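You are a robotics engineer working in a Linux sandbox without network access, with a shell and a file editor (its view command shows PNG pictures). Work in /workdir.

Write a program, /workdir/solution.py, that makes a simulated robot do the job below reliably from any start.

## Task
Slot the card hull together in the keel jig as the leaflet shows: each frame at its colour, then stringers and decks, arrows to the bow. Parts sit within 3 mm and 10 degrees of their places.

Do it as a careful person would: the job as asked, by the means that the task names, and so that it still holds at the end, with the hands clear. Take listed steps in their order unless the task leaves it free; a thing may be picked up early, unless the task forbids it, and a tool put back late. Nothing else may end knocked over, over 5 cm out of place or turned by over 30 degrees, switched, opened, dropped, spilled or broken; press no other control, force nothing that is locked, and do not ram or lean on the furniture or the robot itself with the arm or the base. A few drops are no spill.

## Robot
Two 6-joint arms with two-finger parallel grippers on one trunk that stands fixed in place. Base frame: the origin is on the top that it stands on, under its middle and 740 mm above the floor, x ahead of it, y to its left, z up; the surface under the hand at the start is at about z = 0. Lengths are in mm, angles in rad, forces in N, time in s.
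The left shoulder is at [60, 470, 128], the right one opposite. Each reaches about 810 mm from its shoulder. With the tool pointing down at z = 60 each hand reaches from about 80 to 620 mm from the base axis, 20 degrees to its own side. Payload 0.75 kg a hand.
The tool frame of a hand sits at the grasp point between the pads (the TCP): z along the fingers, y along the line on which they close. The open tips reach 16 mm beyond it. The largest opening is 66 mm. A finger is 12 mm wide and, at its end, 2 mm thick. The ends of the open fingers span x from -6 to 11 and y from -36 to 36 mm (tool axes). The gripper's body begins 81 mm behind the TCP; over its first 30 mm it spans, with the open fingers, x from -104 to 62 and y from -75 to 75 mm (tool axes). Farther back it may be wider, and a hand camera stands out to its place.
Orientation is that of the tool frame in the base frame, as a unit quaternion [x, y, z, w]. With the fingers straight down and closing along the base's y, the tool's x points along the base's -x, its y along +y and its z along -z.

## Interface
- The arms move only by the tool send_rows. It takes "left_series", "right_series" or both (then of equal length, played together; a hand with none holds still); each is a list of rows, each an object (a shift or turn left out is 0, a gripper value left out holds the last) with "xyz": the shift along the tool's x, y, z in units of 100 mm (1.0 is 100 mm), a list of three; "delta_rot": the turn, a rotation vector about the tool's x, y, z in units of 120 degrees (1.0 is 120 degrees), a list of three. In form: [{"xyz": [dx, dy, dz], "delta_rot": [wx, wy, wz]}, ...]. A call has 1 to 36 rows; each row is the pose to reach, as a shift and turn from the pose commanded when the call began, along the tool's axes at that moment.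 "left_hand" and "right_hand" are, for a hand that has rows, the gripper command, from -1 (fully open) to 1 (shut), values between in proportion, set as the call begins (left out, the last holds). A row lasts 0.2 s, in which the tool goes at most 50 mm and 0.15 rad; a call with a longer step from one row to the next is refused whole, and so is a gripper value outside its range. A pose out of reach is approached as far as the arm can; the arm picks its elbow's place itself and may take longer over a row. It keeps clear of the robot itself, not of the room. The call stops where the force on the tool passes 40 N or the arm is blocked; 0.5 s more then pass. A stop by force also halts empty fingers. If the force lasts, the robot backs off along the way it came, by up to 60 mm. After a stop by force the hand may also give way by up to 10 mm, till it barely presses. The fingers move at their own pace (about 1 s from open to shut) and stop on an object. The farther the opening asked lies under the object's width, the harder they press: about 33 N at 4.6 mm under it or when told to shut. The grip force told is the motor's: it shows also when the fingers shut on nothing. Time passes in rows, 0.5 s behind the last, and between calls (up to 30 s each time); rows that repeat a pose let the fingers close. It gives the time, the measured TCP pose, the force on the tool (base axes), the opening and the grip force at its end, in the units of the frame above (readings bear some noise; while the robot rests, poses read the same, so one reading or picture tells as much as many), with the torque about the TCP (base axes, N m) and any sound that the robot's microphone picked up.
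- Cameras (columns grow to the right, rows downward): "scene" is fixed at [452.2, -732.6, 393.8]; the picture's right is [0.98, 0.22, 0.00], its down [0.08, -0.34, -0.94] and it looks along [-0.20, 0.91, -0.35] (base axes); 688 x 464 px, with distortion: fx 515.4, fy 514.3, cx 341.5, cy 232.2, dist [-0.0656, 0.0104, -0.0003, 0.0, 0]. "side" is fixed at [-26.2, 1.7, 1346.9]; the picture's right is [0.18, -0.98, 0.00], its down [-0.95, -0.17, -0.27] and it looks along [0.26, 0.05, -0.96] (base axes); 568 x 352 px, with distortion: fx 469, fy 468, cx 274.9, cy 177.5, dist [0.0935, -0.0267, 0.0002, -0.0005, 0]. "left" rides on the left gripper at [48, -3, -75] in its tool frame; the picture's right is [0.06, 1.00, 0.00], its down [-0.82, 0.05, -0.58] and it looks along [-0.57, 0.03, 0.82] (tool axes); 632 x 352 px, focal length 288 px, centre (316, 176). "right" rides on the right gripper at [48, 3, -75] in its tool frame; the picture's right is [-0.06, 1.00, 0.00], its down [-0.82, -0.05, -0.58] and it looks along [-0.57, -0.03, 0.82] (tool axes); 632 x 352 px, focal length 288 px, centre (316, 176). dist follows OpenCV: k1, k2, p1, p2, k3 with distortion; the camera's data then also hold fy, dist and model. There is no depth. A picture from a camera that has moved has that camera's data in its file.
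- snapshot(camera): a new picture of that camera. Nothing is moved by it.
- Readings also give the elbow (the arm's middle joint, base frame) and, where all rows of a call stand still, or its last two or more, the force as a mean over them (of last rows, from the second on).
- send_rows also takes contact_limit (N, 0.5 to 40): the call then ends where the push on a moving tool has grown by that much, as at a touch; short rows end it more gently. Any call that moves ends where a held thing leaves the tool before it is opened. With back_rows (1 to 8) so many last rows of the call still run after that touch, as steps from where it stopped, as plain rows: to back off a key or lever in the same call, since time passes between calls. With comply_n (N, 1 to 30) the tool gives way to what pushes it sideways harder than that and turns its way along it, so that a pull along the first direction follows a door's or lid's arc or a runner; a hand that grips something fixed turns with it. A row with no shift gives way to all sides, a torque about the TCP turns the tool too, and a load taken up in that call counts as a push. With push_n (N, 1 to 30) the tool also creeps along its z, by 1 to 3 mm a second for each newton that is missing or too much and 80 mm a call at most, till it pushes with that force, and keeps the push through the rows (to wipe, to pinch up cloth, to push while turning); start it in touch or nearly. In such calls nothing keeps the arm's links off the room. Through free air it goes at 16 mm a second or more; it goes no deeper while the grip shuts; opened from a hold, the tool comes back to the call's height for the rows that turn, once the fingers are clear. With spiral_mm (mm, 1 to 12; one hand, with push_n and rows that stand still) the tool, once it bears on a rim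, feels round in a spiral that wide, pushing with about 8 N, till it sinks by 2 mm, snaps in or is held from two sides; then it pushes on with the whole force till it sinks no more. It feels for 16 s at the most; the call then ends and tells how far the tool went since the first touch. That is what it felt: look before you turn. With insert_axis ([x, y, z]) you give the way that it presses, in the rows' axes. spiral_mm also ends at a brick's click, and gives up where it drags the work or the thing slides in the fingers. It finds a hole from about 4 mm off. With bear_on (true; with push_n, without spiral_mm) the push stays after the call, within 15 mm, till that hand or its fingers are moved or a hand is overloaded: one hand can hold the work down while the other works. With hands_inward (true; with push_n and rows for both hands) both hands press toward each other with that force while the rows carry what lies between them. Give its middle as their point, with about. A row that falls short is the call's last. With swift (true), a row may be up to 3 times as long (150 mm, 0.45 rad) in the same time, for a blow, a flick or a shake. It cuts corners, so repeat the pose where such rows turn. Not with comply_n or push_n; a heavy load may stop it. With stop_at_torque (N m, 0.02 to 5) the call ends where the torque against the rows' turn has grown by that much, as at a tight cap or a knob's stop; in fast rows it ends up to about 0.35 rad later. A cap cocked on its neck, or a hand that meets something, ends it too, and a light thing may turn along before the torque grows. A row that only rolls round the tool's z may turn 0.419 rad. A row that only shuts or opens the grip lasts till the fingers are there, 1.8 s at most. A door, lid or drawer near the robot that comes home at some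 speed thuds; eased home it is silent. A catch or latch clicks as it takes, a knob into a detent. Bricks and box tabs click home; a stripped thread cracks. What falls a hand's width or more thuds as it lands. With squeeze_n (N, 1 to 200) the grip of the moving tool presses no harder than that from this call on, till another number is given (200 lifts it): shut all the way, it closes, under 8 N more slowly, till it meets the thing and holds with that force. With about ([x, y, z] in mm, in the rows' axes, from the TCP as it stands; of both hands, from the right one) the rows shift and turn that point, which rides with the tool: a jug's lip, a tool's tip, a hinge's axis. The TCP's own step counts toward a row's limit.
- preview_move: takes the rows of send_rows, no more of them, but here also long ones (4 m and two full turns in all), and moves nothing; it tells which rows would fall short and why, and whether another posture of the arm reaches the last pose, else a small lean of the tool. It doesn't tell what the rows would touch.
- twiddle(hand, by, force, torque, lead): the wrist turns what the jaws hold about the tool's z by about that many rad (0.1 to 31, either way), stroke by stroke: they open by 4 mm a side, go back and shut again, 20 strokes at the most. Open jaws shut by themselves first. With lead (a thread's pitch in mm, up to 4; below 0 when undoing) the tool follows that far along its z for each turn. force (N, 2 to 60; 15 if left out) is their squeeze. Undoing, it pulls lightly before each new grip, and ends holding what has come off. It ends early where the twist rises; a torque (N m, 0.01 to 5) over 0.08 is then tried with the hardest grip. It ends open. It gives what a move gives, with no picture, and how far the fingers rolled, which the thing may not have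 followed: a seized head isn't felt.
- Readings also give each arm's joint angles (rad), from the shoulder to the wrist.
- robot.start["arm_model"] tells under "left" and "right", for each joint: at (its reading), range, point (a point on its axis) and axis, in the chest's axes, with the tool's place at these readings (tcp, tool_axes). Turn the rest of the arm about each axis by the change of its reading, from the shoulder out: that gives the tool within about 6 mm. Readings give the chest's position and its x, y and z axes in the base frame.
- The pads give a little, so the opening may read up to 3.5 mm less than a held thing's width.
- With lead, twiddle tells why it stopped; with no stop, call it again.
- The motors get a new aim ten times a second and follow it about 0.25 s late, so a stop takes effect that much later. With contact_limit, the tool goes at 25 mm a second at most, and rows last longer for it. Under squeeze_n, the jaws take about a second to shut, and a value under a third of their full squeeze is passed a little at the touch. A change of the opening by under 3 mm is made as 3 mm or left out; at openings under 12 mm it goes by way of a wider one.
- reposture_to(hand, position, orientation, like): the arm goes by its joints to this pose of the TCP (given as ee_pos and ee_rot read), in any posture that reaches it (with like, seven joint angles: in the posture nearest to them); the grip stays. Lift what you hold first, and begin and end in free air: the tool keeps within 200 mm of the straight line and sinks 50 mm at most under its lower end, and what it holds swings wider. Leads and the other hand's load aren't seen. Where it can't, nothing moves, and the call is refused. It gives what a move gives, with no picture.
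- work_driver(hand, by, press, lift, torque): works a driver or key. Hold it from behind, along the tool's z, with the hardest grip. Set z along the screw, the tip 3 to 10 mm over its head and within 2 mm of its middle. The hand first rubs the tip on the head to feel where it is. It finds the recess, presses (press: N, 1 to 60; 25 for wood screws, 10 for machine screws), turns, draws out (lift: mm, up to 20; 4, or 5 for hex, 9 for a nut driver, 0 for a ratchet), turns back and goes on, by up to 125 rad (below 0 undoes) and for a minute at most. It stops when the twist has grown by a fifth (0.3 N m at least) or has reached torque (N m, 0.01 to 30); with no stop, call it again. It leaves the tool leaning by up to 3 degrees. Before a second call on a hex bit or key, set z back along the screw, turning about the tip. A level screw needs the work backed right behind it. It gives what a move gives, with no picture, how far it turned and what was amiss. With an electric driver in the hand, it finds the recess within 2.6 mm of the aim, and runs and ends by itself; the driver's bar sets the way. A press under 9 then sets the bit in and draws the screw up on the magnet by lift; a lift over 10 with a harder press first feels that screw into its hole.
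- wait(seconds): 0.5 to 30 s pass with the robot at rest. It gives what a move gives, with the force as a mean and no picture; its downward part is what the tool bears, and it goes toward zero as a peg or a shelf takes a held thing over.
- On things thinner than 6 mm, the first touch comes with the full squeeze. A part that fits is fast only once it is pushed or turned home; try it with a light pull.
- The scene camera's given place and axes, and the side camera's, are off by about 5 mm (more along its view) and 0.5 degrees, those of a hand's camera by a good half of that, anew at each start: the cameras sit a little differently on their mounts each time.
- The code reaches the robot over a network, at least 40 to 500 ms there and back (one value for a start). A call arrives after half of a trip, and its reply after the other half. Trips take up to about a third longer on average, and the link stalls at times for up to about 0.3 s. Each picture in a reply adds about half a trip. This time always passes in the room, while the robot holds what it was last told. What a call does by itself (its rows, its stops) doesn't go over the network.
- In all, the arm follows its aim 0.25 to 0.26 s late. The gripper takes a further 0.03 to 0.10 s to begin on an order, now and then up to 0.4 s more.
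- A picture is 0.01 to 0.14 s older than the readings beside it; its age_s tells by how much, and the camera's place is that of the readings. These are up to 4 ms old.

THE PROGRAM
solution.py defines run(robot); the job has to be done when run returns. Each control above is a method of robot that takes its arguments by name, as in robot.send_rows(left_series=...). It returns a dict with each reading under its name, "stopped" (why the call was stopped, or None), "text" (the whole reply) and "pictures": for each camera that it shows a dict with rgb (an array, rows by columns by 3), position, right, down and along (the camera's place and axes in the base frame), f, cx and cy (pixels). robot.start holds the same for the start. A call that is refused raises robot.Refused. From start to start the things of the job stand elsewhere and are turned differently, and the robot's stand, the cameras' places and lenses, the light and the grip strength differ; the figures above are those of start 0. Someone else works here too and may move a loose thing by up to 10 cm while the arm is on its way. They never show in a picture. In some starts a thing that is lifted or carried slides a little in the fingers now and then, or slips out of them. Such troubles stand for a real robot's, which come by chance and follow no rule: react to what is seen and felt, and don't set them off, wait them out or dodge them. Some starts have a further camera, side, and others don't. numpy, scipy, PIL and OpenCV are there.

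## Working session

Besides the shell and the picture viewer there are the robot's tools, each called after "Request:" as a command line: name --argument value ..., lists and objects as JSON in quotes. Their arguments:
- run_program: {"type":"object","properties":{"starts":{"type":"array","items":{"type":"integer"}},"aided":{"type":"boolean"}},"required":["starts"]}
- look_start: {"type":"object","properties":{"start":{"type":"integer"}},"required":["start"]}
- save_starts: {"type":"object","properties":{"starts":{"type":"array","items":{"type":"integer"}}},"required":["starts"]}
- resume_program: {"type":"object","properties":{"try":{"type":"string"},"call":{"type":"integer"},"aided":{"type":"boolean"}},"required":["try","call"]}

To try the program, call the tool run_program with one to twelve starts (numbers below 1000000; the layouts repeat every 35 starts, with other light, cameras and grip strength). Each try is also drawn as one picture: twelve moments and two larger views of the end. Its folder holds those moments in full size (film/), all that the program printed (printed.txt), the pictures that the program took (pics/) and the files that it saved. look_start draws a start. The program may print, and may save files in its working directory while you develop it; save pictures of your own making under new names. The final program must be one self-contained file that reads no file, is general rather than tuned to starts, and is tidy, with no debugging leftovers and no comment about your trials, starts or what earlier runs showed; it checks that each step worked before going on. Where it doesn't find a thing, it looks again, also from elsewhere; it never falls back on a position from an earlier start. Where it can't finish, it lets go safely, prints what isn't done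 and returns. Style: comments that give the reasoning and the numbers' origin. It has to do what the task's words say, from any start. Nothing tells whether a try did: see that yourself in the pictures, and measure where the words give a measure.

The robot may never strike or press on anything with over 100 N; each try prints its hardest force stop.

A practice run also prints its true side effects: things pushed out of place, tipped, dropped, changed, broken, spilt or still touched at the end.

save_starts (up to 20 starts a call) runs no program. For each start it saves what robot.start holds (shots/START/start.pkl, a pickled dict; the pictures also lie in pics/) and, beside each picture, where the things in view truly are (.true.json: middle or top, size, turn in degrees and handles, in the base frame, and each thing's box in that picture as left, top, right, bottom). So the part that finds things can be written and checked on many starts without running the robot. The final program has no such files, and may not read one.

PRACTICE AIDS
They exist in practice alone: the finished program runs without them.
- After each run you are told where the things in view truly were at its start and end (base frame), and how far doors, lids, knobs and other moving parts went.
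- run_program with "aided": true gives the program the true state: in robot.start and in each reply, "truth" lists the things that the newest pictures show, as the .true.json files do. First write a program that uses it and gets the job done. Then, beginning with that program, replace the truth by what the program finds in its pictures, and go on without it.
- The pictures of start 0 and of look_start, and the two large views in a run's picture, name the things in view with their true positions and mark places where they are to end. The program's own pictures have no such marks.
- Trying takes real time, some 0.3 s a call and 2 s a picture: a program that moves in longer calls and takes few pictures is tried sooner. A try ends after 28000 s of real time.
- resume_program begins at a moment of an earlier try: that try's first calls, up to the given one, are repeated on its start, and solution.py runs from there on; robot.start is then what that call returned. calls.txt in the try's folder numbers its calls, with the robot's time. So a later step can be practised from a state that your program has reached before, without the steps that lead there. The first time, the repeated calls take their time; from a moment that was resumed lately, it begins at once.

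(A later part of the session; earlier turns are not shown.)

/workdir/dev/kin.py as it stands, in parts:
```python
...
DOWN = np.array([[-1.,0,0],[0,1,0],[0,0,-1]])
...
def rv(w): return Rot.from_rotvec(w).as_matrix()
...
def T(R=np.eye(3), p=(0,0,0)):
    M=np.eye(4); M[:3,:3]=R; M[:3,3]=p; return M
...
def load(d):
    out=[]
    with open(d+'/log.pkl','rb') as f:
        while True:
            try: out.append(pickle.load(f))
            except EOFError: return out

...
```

View /workdir/v/a.png

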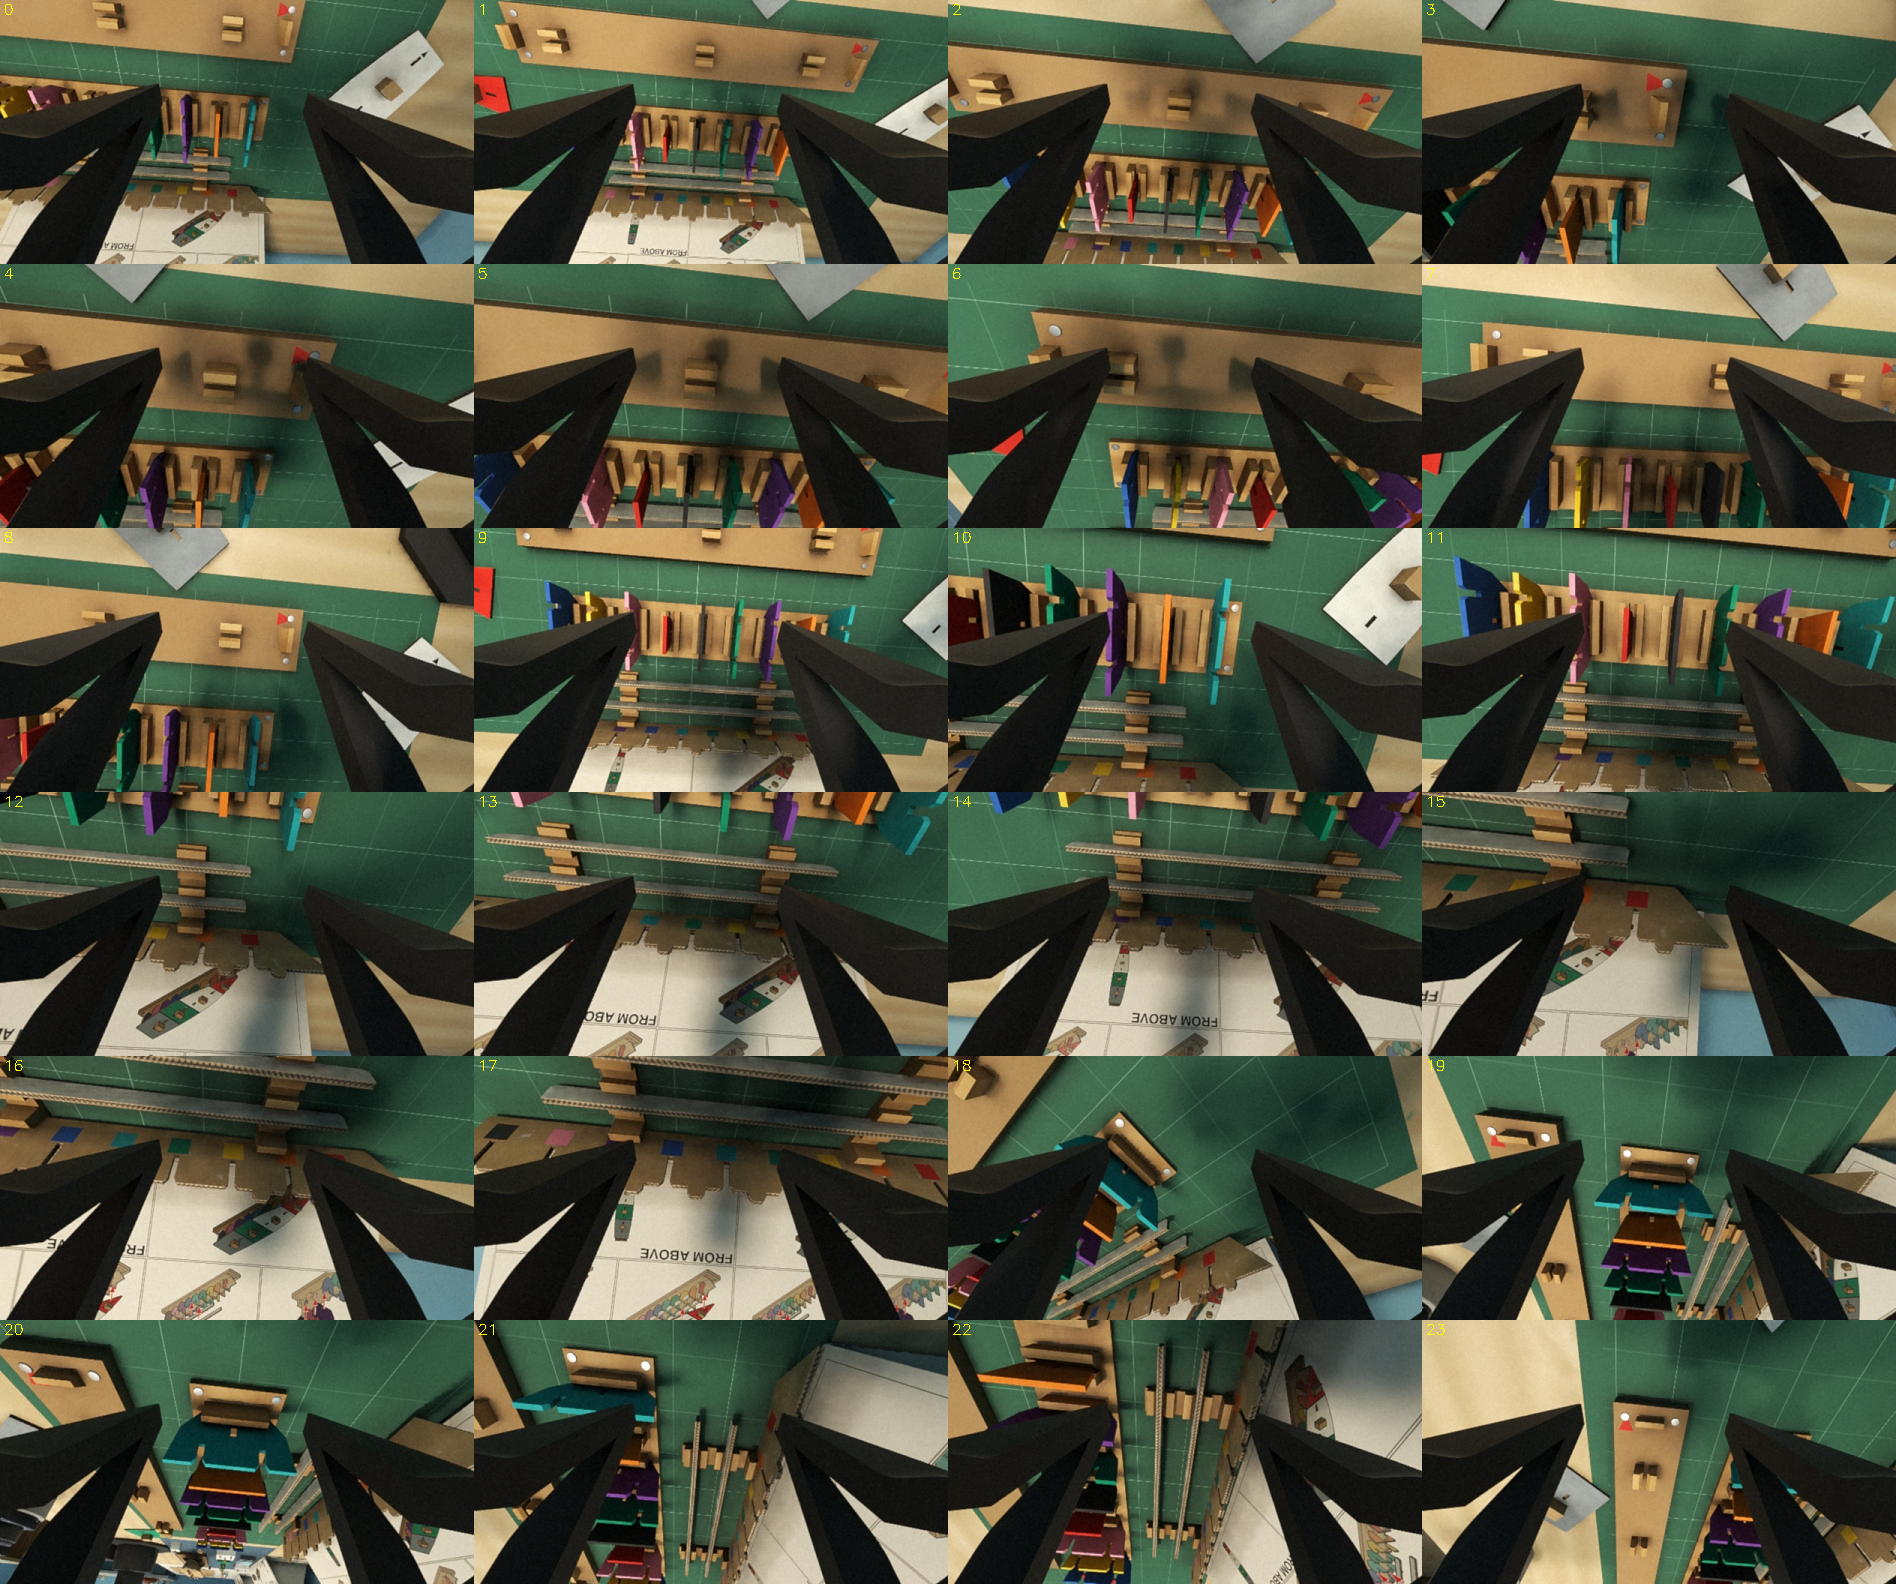

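View /workdir/v/b.png

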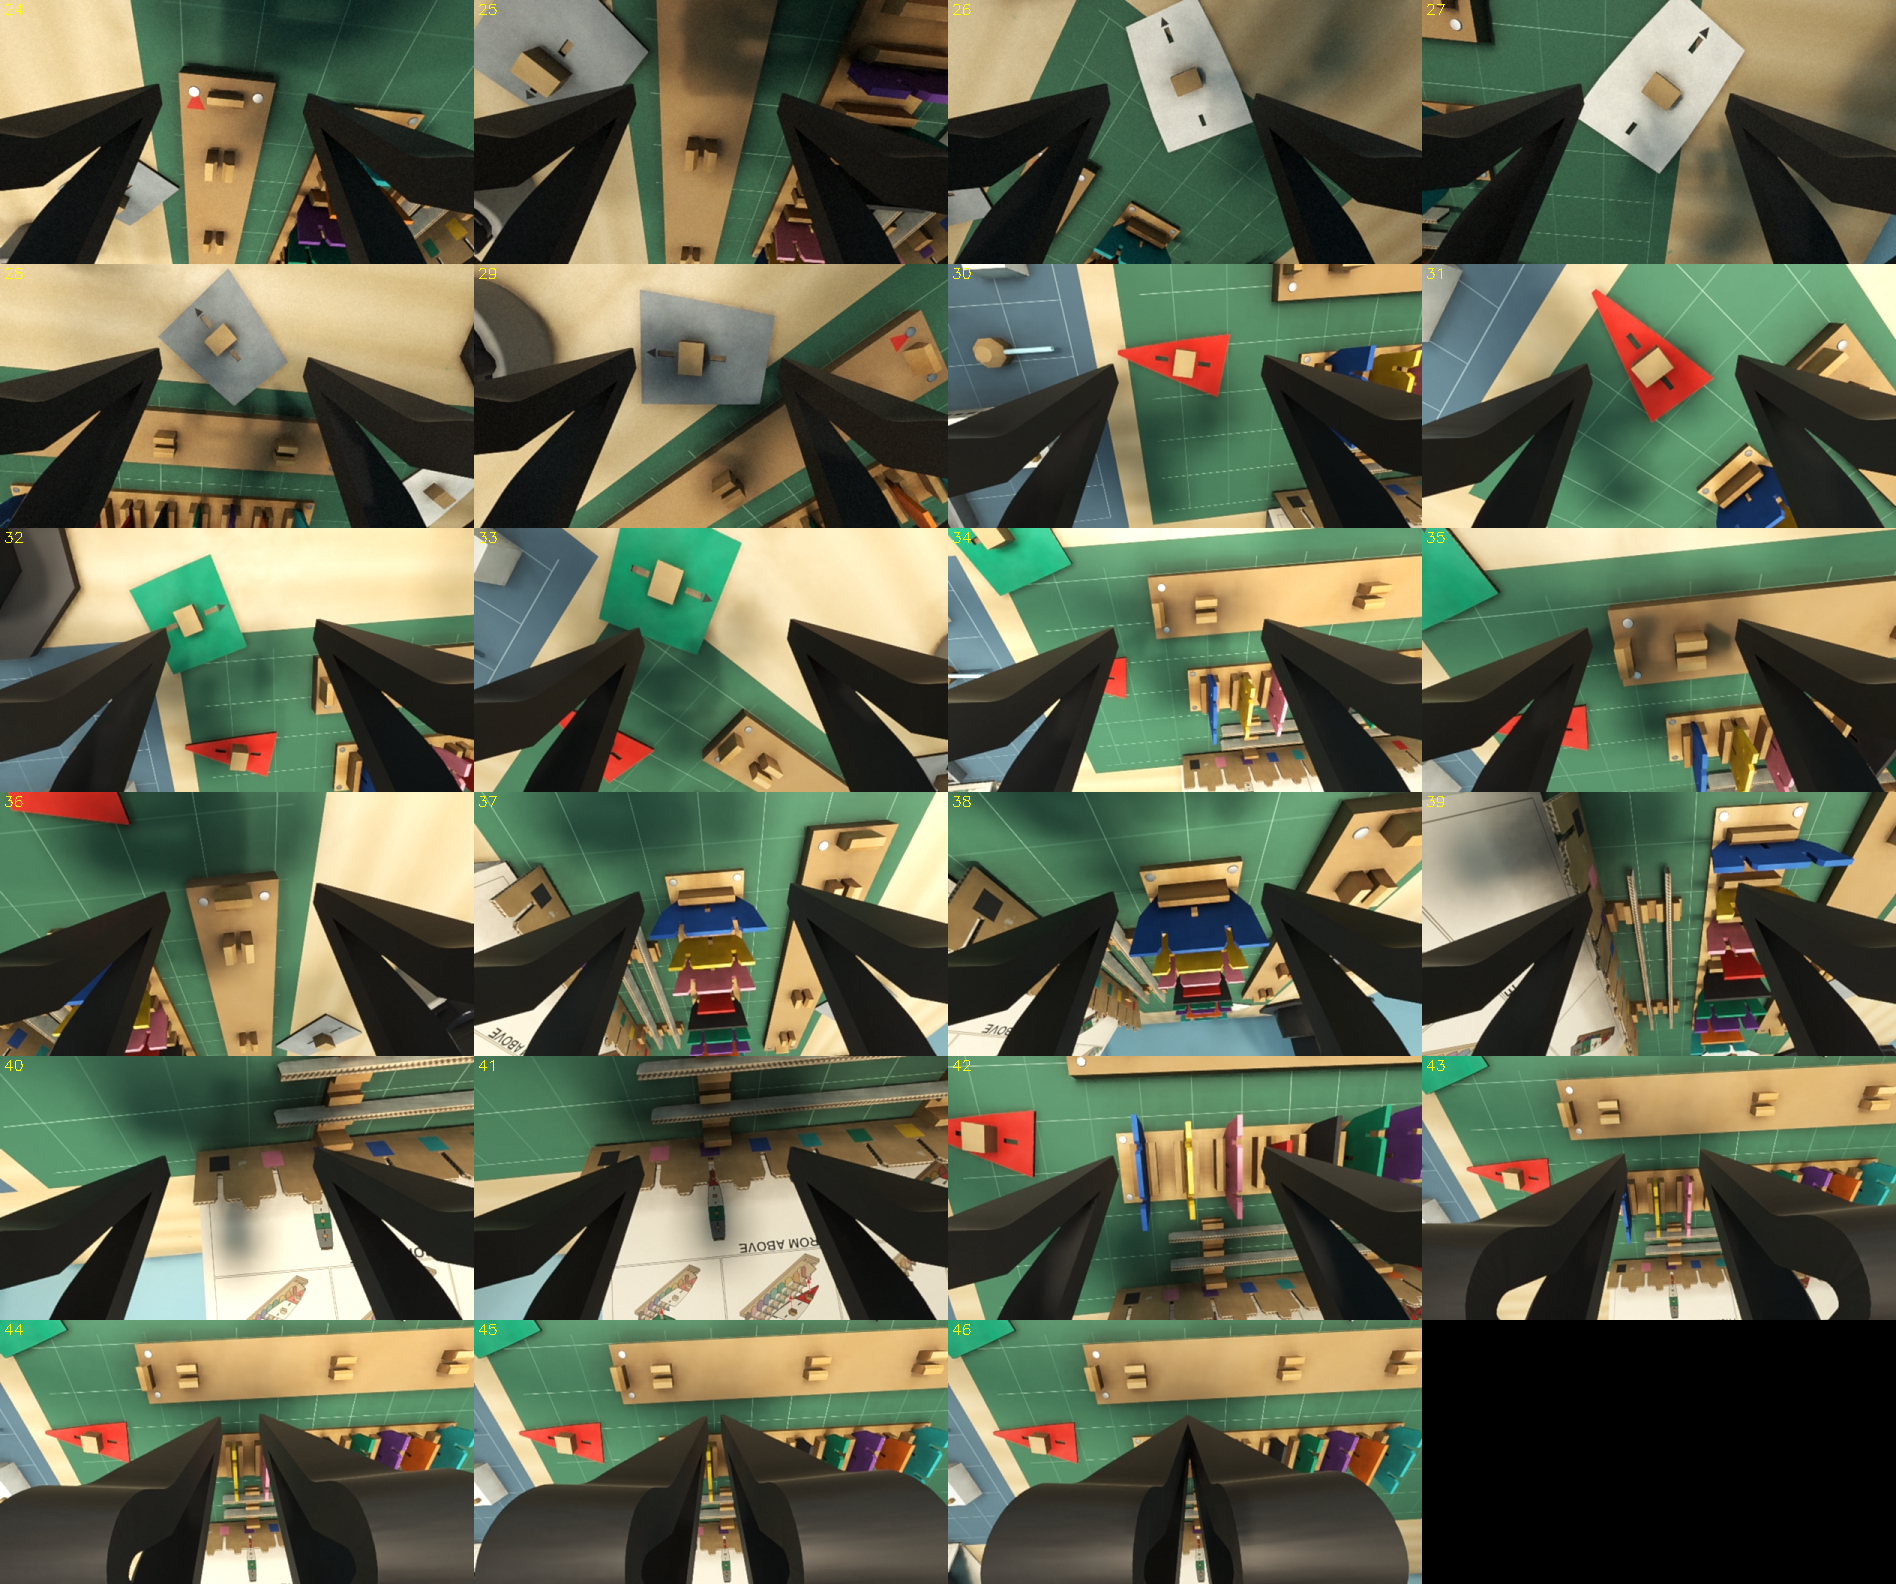

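```bash
cd /workdir/dev; cat > rect.py <<'EOF'
import numpy as np, cv2
from kin import *
def camT(p): return T(Rot.from_matrix(np.array([p['right'],p['down'],p['along']]).T).as_matrix(), p['position'])
def proj(p,C,X):
    Y=(X-C[:3,3])@C[:3,:3]; x=Y[...,0]/Y[...,2]; y=Y[...,1]/Y[...,2]
    if 'dist' in p:
        k1,k2,p1,p2,k3=p['dist']; r=x*x+y*y; g=1+k1*r+k2*r*r+k3*r**3
        x,y=x*g+2*p1*x*y+p2*(r+2*x*x), y*g+p1*(r+2*y*y)+2*p2*x*y
    return np.stack([p['f']*x+p['cx'],p.get('fy',p['f'])*y+p['cy']],-1)
def rect(p,C,o,u,v,ur,vr,s,tick=10,off=0.0):
    """picture on the plane o + a*u + b*v; a to the right, b upward"""
    a=np.arange(ur[0],ur[1],1/s); b=np.arange(vr[1],vr[0],-1/s)
    X=np.array(o,float)+a[None,:,None]*np.array(u)+b[:,None,None]*np.array(v)
    m=(proj(p,C,X)-off).astype(np.float32)
    im=cv2.remap(np.ascontiguousarray(p['rgb'][:,:,::-1]),m[...,0],m[...,1],cv2.INTER_CUBIC)
    for t in np.arange(np.ceil(ur[0]/tick)*tick,ur[1],tick):
        for w in np.arange(np.ceil(vr[0]/tick)*tick,vr[1],tick):
            cv2.drawMarker(im,(int(round((t-ur[0])*s)),int(round((vr[1]-w)*s))),(255,255,0),cv2.MARKER_CROSS,5,1)
        cv2.putText(im,'%d'%t,(int((t-ur[0])*s)-8,10),0,0.35,(255,255,255),1)
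    for w in np.arange(np.ceil(vr[0]/tick)*tick,vr[1],tick): cv2.putText(im,'%d'%w,(0,int((vr[1]-w)*s)+4),0,0.35,(255,255,255),1)
    return im
EOF
python3 - <<'EOF'
from rect import *
st=pickle.load(open('../shots/13/start.pkl','rb'))
p=st['pictures']['side']
im=rect(p,camT(p),(0,0,6),(0,1,0),(1,0,0),(-330,460),(90,560),2.2,tick=20)
cv2.imwrite('../v/a.png',im)
EOF
```

```text
(no output)
```

View /workdir/v/a.png

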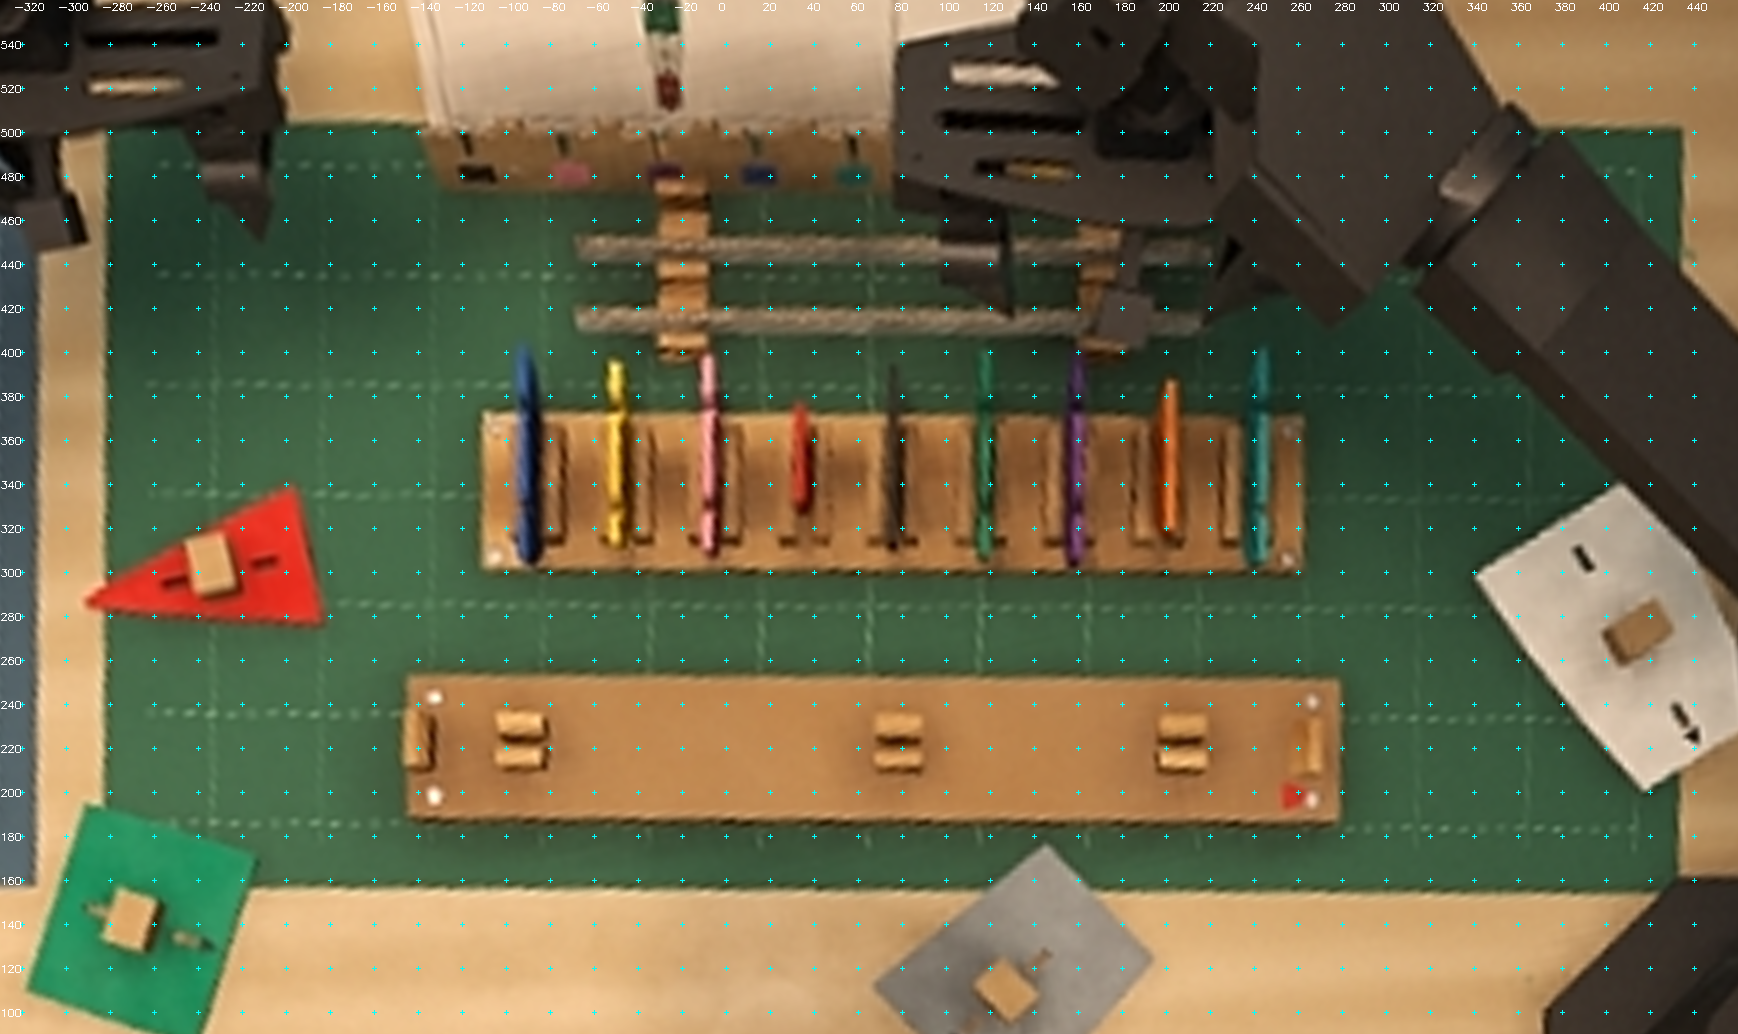

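```bash
cd /workdir/dev; cat > vis.py <<'EOF'
import numpy as np, cv2
from scipy.spatial.transform import Rotation as Rot
from kin import T, rv, lg, inv, Rx, Ry, Rz, DOWN

PAINT = dict(none=(128,128,128), table=(235,205,150), mat=(62,115,80), wood=(200,150,90), block=(205,160,95), card=(150,120,75), flute=(170,140,100), grey=(140,135,120),
             steel=(200,195,185), finger=(35,33,30), red=(200,30,20), orange=(225,110,30), yellow=(225,185,40), green=(25,125,80), teal=(30,145,150),
             blue=(35,70,170), purple=(105,50,140), pink=(225,135,160), black=(45,42,40), white=(225,220,210), lawn=(35,170,105), slate=(135,135,130), ink=(30,30,30), paper=(205,195,175))

class Shape:
    def __init__(s):
        s.faces=[]; s.paint=[]; s.normal=[]; s.e=[]; s.lift=[]
    def face(s, pts, paint, normal, lift=0.0):
        s.faces.append(np.asarray(pts,float)); s.paint.append(paint); s.normal.append(normal); s.lift.append(lift); return len(s.faces)-1
    def prism(s, poly, axis, lo, hi, paint, rim=None, edges=True):
        poly=np.array(poly,float); n=len(poly)
        others=[k for k in range(3) if k!=axis]
        turn=np.sign(np.sum(poly[:,0]*np.roll(poly[:,1],-1)-poly[:,1]*np.roll(poly[:,0],-1)))
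        A=np.insert(poly,axis,lo,1); B=np.insert(poly,axis,hi,1); u=np.eye(3)[axis]
        a=s.face(A,paint,-u); b=s.face(B,paint,u)
        for i in range(n):
            j=(i+1)%n; d=poly[j]-poly[i]; nn=np.insert(turn*np.array([d[1],-d[0]])/np.linalg.norm(d),axis,0)
            f=s.face([A[i],A[j],B[j],B[i]],rim or paint,nn)
            if edges: s.e+=[(A[i],A[j],a,f),(B[i],B[j],b,f),(A[j],B[j],f,b+1+j)]
        return s
    def box(s,x,y,z,paint,**k): return s.prism([(x[0],y[0]),(x[1],y[0]),(x[1],y[1]),(x[0],y[1])],2,z[0],z[1],paint,**k)
    def decal(s, poly, axis, at, sign, paint, edges=True, lift=0.3):
        P=np.insert(np.array(poly,float),axis,at,1); f=s.face(P,paint,sign*np.eye(3)[axis],lift)
        if edges: s.e+=[(P[i-1],P[i],f,f) for i in range(len(P))]
        return s
    def done(s):
        s.V=np.vstack(s.faces); s.cut=np.cumsum([0]+[len(f) for f in s.faces]); s.N=np.array(s.normal,float)
        s.colour=np.log(np.array([PAINT[p] for p in s.paint])+10.); s.lift=np.array(s.lift)
        s.P0=np.array([e[0] for e in s.e]).reshape(-1,3); s.P1=np.array([e[1] for e in s.e]).reshape(-1,3); s.F=np.array([e[2:] for e in s.e],int).reshape(-1,2)
        return s

NEAR=12.
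def clip_near(P):
    out=[]
    for a,b in zip(P,np.roll(P,-1,0)):
        if a[2]>=NEAR: out.append(a)
        if (a[2]>=NEAR)!=(b[2]>=NEAR): out.append(a+(b-a)*(NEAR-a[2])/(b[2]-a[2]))
    return np.array(out)

LUMA=np.array([[1,1,1],[1,-1,0],[1,1,-2]])/np.sqrt([[3],[2],[6]])
class View:
    def __init__(s,pic):
        s.rgb=pic['rgb']; s.h,s.w=s.rgb.shape[:2]; s.f=pic['f']; s.c=np.array([pic['cx'],pic['cy']])-0.5
        s.read=T(Rot.from_matrix(np.array([pic['right'],pic['down'],pic['along']]).T).as_matrix(), pic['position'])
        s.img=cv2.GaussianBlur(s.rgb.astype(np.float32),(0,0),0.6)
    def px(s,P): return s.f*P[...,:2]/P[...,2:]+s.c
    def render(s,items):
        """items: (shape, pose in the camera's frame). Gives the face number at each pixel."""
        ids=np.full((s.h,s.w),-1,np.int32); near=np.zeros((s.h,s.w),np.float32); base=0
        xs=((np.arange(s.w)-s.c[0])/s.f).astype(np.float32); ys=((np.arange(s.h)-s.c[1])/s.f).astype(np.float32)[:,None]
        for sh,M in items:
            V=sh.V@M[:3,:3].T+M[:3,3]; N=sh.N@M[:3,:3].T; d=np.sum(N*V[sh.cut[:-1]],1)
            U=s.px(np.c_[V[:,:2],np.maximum(V[:,2],NEAR)])
            lo=np.minimum.reduceat(U,sh.cut[:-1]); hi=np.maximum.reduceat(U,sh.cut[:-1])
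            zlo=np.minimum.reduceat(V[:,2],sh.cut[:-1]); zhi=np.maximum.reduceat(V[:,2],sh.cut[:-1])
            for k in np.flatnonzero((d<-0.5)&(zhi>NEAR)&((zlo<NEAR)|((hi>0).all(1)&(lo<(s.w,s.h)).all(1)))):
                u=U[sh.cut[k]:sh.cut[k+1]] if zlo[k]>=NEAR else s.px(clip_near(V[sh.cut[k]:sh.cut[k+1]]))
                x0,y0=np.maximum(u.min(0),0).astype(int); x1,y1=np.minimum(u.max(0)+2,(s.w,s.h)).astype(int)
                if x1<=x0 or y1<=y0: continue
                m=np.zeros((y1-y0,x1-x0),np.uint8); cv2.fillPoly(m,[np.round((u-(x0,y0))*16).astype(np.int32)],1,shift=4)
                n=(N[k]/(d[k]+sh.lift[k])).astype(np.float32)
                z=np.minimum(n[0]*xs[x0:x1]+n[1]*ys[y0:y1]+n[2],1/max(zlo[k]-2,NEAR))
                m=m.view(bool)&(z>near[y0:y1,x0:x1])
                near[y0:y1,x0:x1][m]=z[m]; ids[y0:y1,x0:x1][m]=base+k
            base+=len(sh.faces)
        return ids,near
    def samples(s,items,up,step=5.,use=None):
        ids,near=s.render(items)
        col=np.vstack([sh.colour+np.log(0.72+0.28*np.clip(sh.N@M[:3,:3].T@up,-0.3,1))[:,None] for sh,M in items]+[np.zeros((1,3))])
        paint=np.array([p for sh,_ in items for p in sh.paint]+['none'])
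        out=[]; base=0
        for b,(sh,M) in enumerate(items):
            if len(sh.F) and (use is None or use[b]):
                R,t=M[:3,:3],M[:3,3]; A=sh.P0@R.T+t; B=sh.P1@R.T+t
                front=np.sum(sh.N[sh.F]@R.T*A[:,None],2)<0
                crease=np.sum(sh.N[sh.F[:,0]]*sh.N[sh.F[:,1]],1)<0.8
                ok=((front[:,0]!=front[:,1])|(front[:,0]&(crease|(sh.F[:,0]==sh.F[:,1]))))&(np.maximum(A[:,2],B[:,2])>NEAR)
                E=np.flatnonzero(ok); A,B=A[E],B[E]
                dz=B[:,2]-A[:,2]; tc=(NEAR-A[:,2])/np.where(np.abs(dz)<1e-9,1e-9,dz)
                A,B=np.where(A[:,2:]<NEAR,A+(B-A)*tc[:,None],A),np.where(B[:,2:]<NEAR,A+(B-A)*tc[:,None],B)
                a,c=s.px(A),s.px(B); ln=np.linalg.norm(c-a,axis=1)
                cnt=np.where(ln<3.5,0,np.maximum(1,(ln-2)//step)).astype(int)
                i=np.repeat(np.arange(len(E)),cnt); fr=(np.arange(len(i))-np.repeat(np.cumsum(cnt)-cnt,cnt)+0.5)/cnt[i]
                u=a[i]+(c-a)[i]*fr[:,None]
                k=((u>3)&(u<(s.w-4,s.h-4))).all(1); i,fr,u=i[k],fr[k],u[k]
                tg=(c-a)[i]/ln[i,None]; n=np.c_[-tg[:,1],tg[:,0]]
                w=fr/B[i,2]/(fr/B[i,2]+(1-fr)/A[i,2]); P=A[i]+(B-A)[i]*w[:,None]
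                side=[np.round(u+o*n).astype(int) for o in (-1.6,1.6)]
                fa,fb=[ids[q[:,1],q[:,0]] for q in side]; za,zb=[near[q[:,1],q[:,0]] for q in side]
                own=sh.F[E[i]]+base; oa=(own==fa[:,None]).any(1); ob=(own==fb[:,None]).any(1)
                lim=1/(P[:,2]*0.97-2)
                k=(fa!=fb)&(oa|ob)&(oa|(za<lim))&(ob|(zb<lim))
                out.append((np.full(k.sum(),b),E[i][k],(P[k]-t)@R,u[k],n[k],fa[k],fb[k]))
            base+=len(sh.faces)
        S=dict(zip(('body','edge','X','u','n','fa','fb'),[np.concatenate(x) for x in zip(*out)]))
        S['step']=(col[S['fb']]-col[S['fa']])@LUMA.T; S['pa'],S['pb']=paint[S['fa']],paint[S['fb']]
        S['ca'],S['cb']=col[S['fa']],col[S['fb']]
        return S,ids,col,paint
    def profile(s,S,reach):
        t=np.arange(-reach-1,reach+1.01,0.5); n=S['n']; tg=np.c_[n[:,1],-n[:,0]]; P=0
        for o in (-1.2,0,1.2):
            m=(S['u'][:,None]+o*tg[:,None]+t[None,:,None]*n[:,None]).astype(np.float32)
            P=P+cv2.remap(s.img,m[...,0],m[...,1],cv2.INTER_LINEAR,borderMode=cv2.BORDER_REPLICATE)/3
        d=P[:,4:]-P[:,:-4]
        mean=cv2.blur(P,(9,1))[:,2:-2]
        g=(d/(mean+10))@LUMA.T*(0.5,1.5,1.5)
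        e=S['step']*(0.5,1.5,1.5); e[:,0]*=0.6
        size=np.linalg.norm(e,axis=1); known=(size>0.2)&(S['pa']!='none')&(S['pb']!='none')&(S['pa']!=S['pb'])
        mag=np.linalg.norm(g,axis=2)
        cos=np.einsum('nsk,nk->ns',g,e/np.maximum(size,1e-6)[:,None])/np.maximum(mag,1e-6)
        gate=np.where(known[:,None],np.clip(cos*1.2+0.3,0,1),0.5)
        return t[2:-2],mag,gate
def peaks(t,mag,gate,keep=4):
    a,b,c=mag[:,:-2],mag[:,1:-1],mag[:,2:]
    sc=np.where((b>=a)&(b>c),gate[:,1:-1]*b*b/(b*b+0.12**2),0)
    pos=t[1:-1]+0.25*(a-c)/np.minimum(a-2*b+c,-1e-9)
    o=np.argsort(-sc,1)[:,:keep]
    sc=np.take_along_axis(sc,o,1)
    return np.where(sc>0,np.take_along_axis(pos,o,1),0),sc
def move(x): return T(rv(x[3:]),x[:3])
def pjac(view,P,n):
    """change of the pixel along n for a shift of the point (camera frame)"""
    return view.f/P[:,2:]*np.c_[n,-np.sum(n*P[:,:2],1)/P[:,2]]
def assign(res,sc,sig):
    """res: offsets of the candidates from the model. Gives target offset and weight."""
    w=sc*np.exp(-0.5*(res/sig)**2); tot=w.sum(1)
    return (w*res).sum(1)/np.maximum(tot,1e-9), tot/(tot+0.15)
def overlay(view,S,res=None,w=None,sc=2):
    im=cv2.resize(np.ascontiguousarray(view.rgb[:,:,::-1]),None,fx=sc,fy=sc,interpolation=cv2.INTER_CUBIC)
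    for i,(u,n) in enumerate(zip(S['u'],S['n'])):
        c=(255,255,0) if w is None else ((0,255,0) if w[i]>0.5 else (255,0,255))
        t=np.array([n[1],-n[0]])*1.2; a=((u+t+0.5)*sc-0.5)*16; b=((u-t+0.5)*sc-0.5)*16
        cv2.line(im,tuple(a.astype(int)),tuple(b.astype(int)),c,1,cv2.LINE_AA,4)
    return im
EOF
python3 - <<'EOF'
import cv2,numpy as np
def crop(i,x0,y0,x1,y1,s):
    im=cv2.imread(f'../g/{i}.png')[y0:y1,x0:x1]; im=cv2.resize(im,None,fx=s,fy=s,interpolation=cv2.INTER_CUBIC); return cv2.resize(im,(600,450))
ims=[crop(24,220,70,400,205+60,4),crop(36,220,90,420,240,4),crop(38,200,70,470,272,3),crop(22,230,50,430,200,4),crop(25,250,160,370,250,5),crop(37,220,90,420,240,4)]
cv2.imwrite('../v/a.png',np.vstack([np.hstack(ims[:3]),np.hstack(ims[3:])]))
EOF
```

```text
(no output)
```

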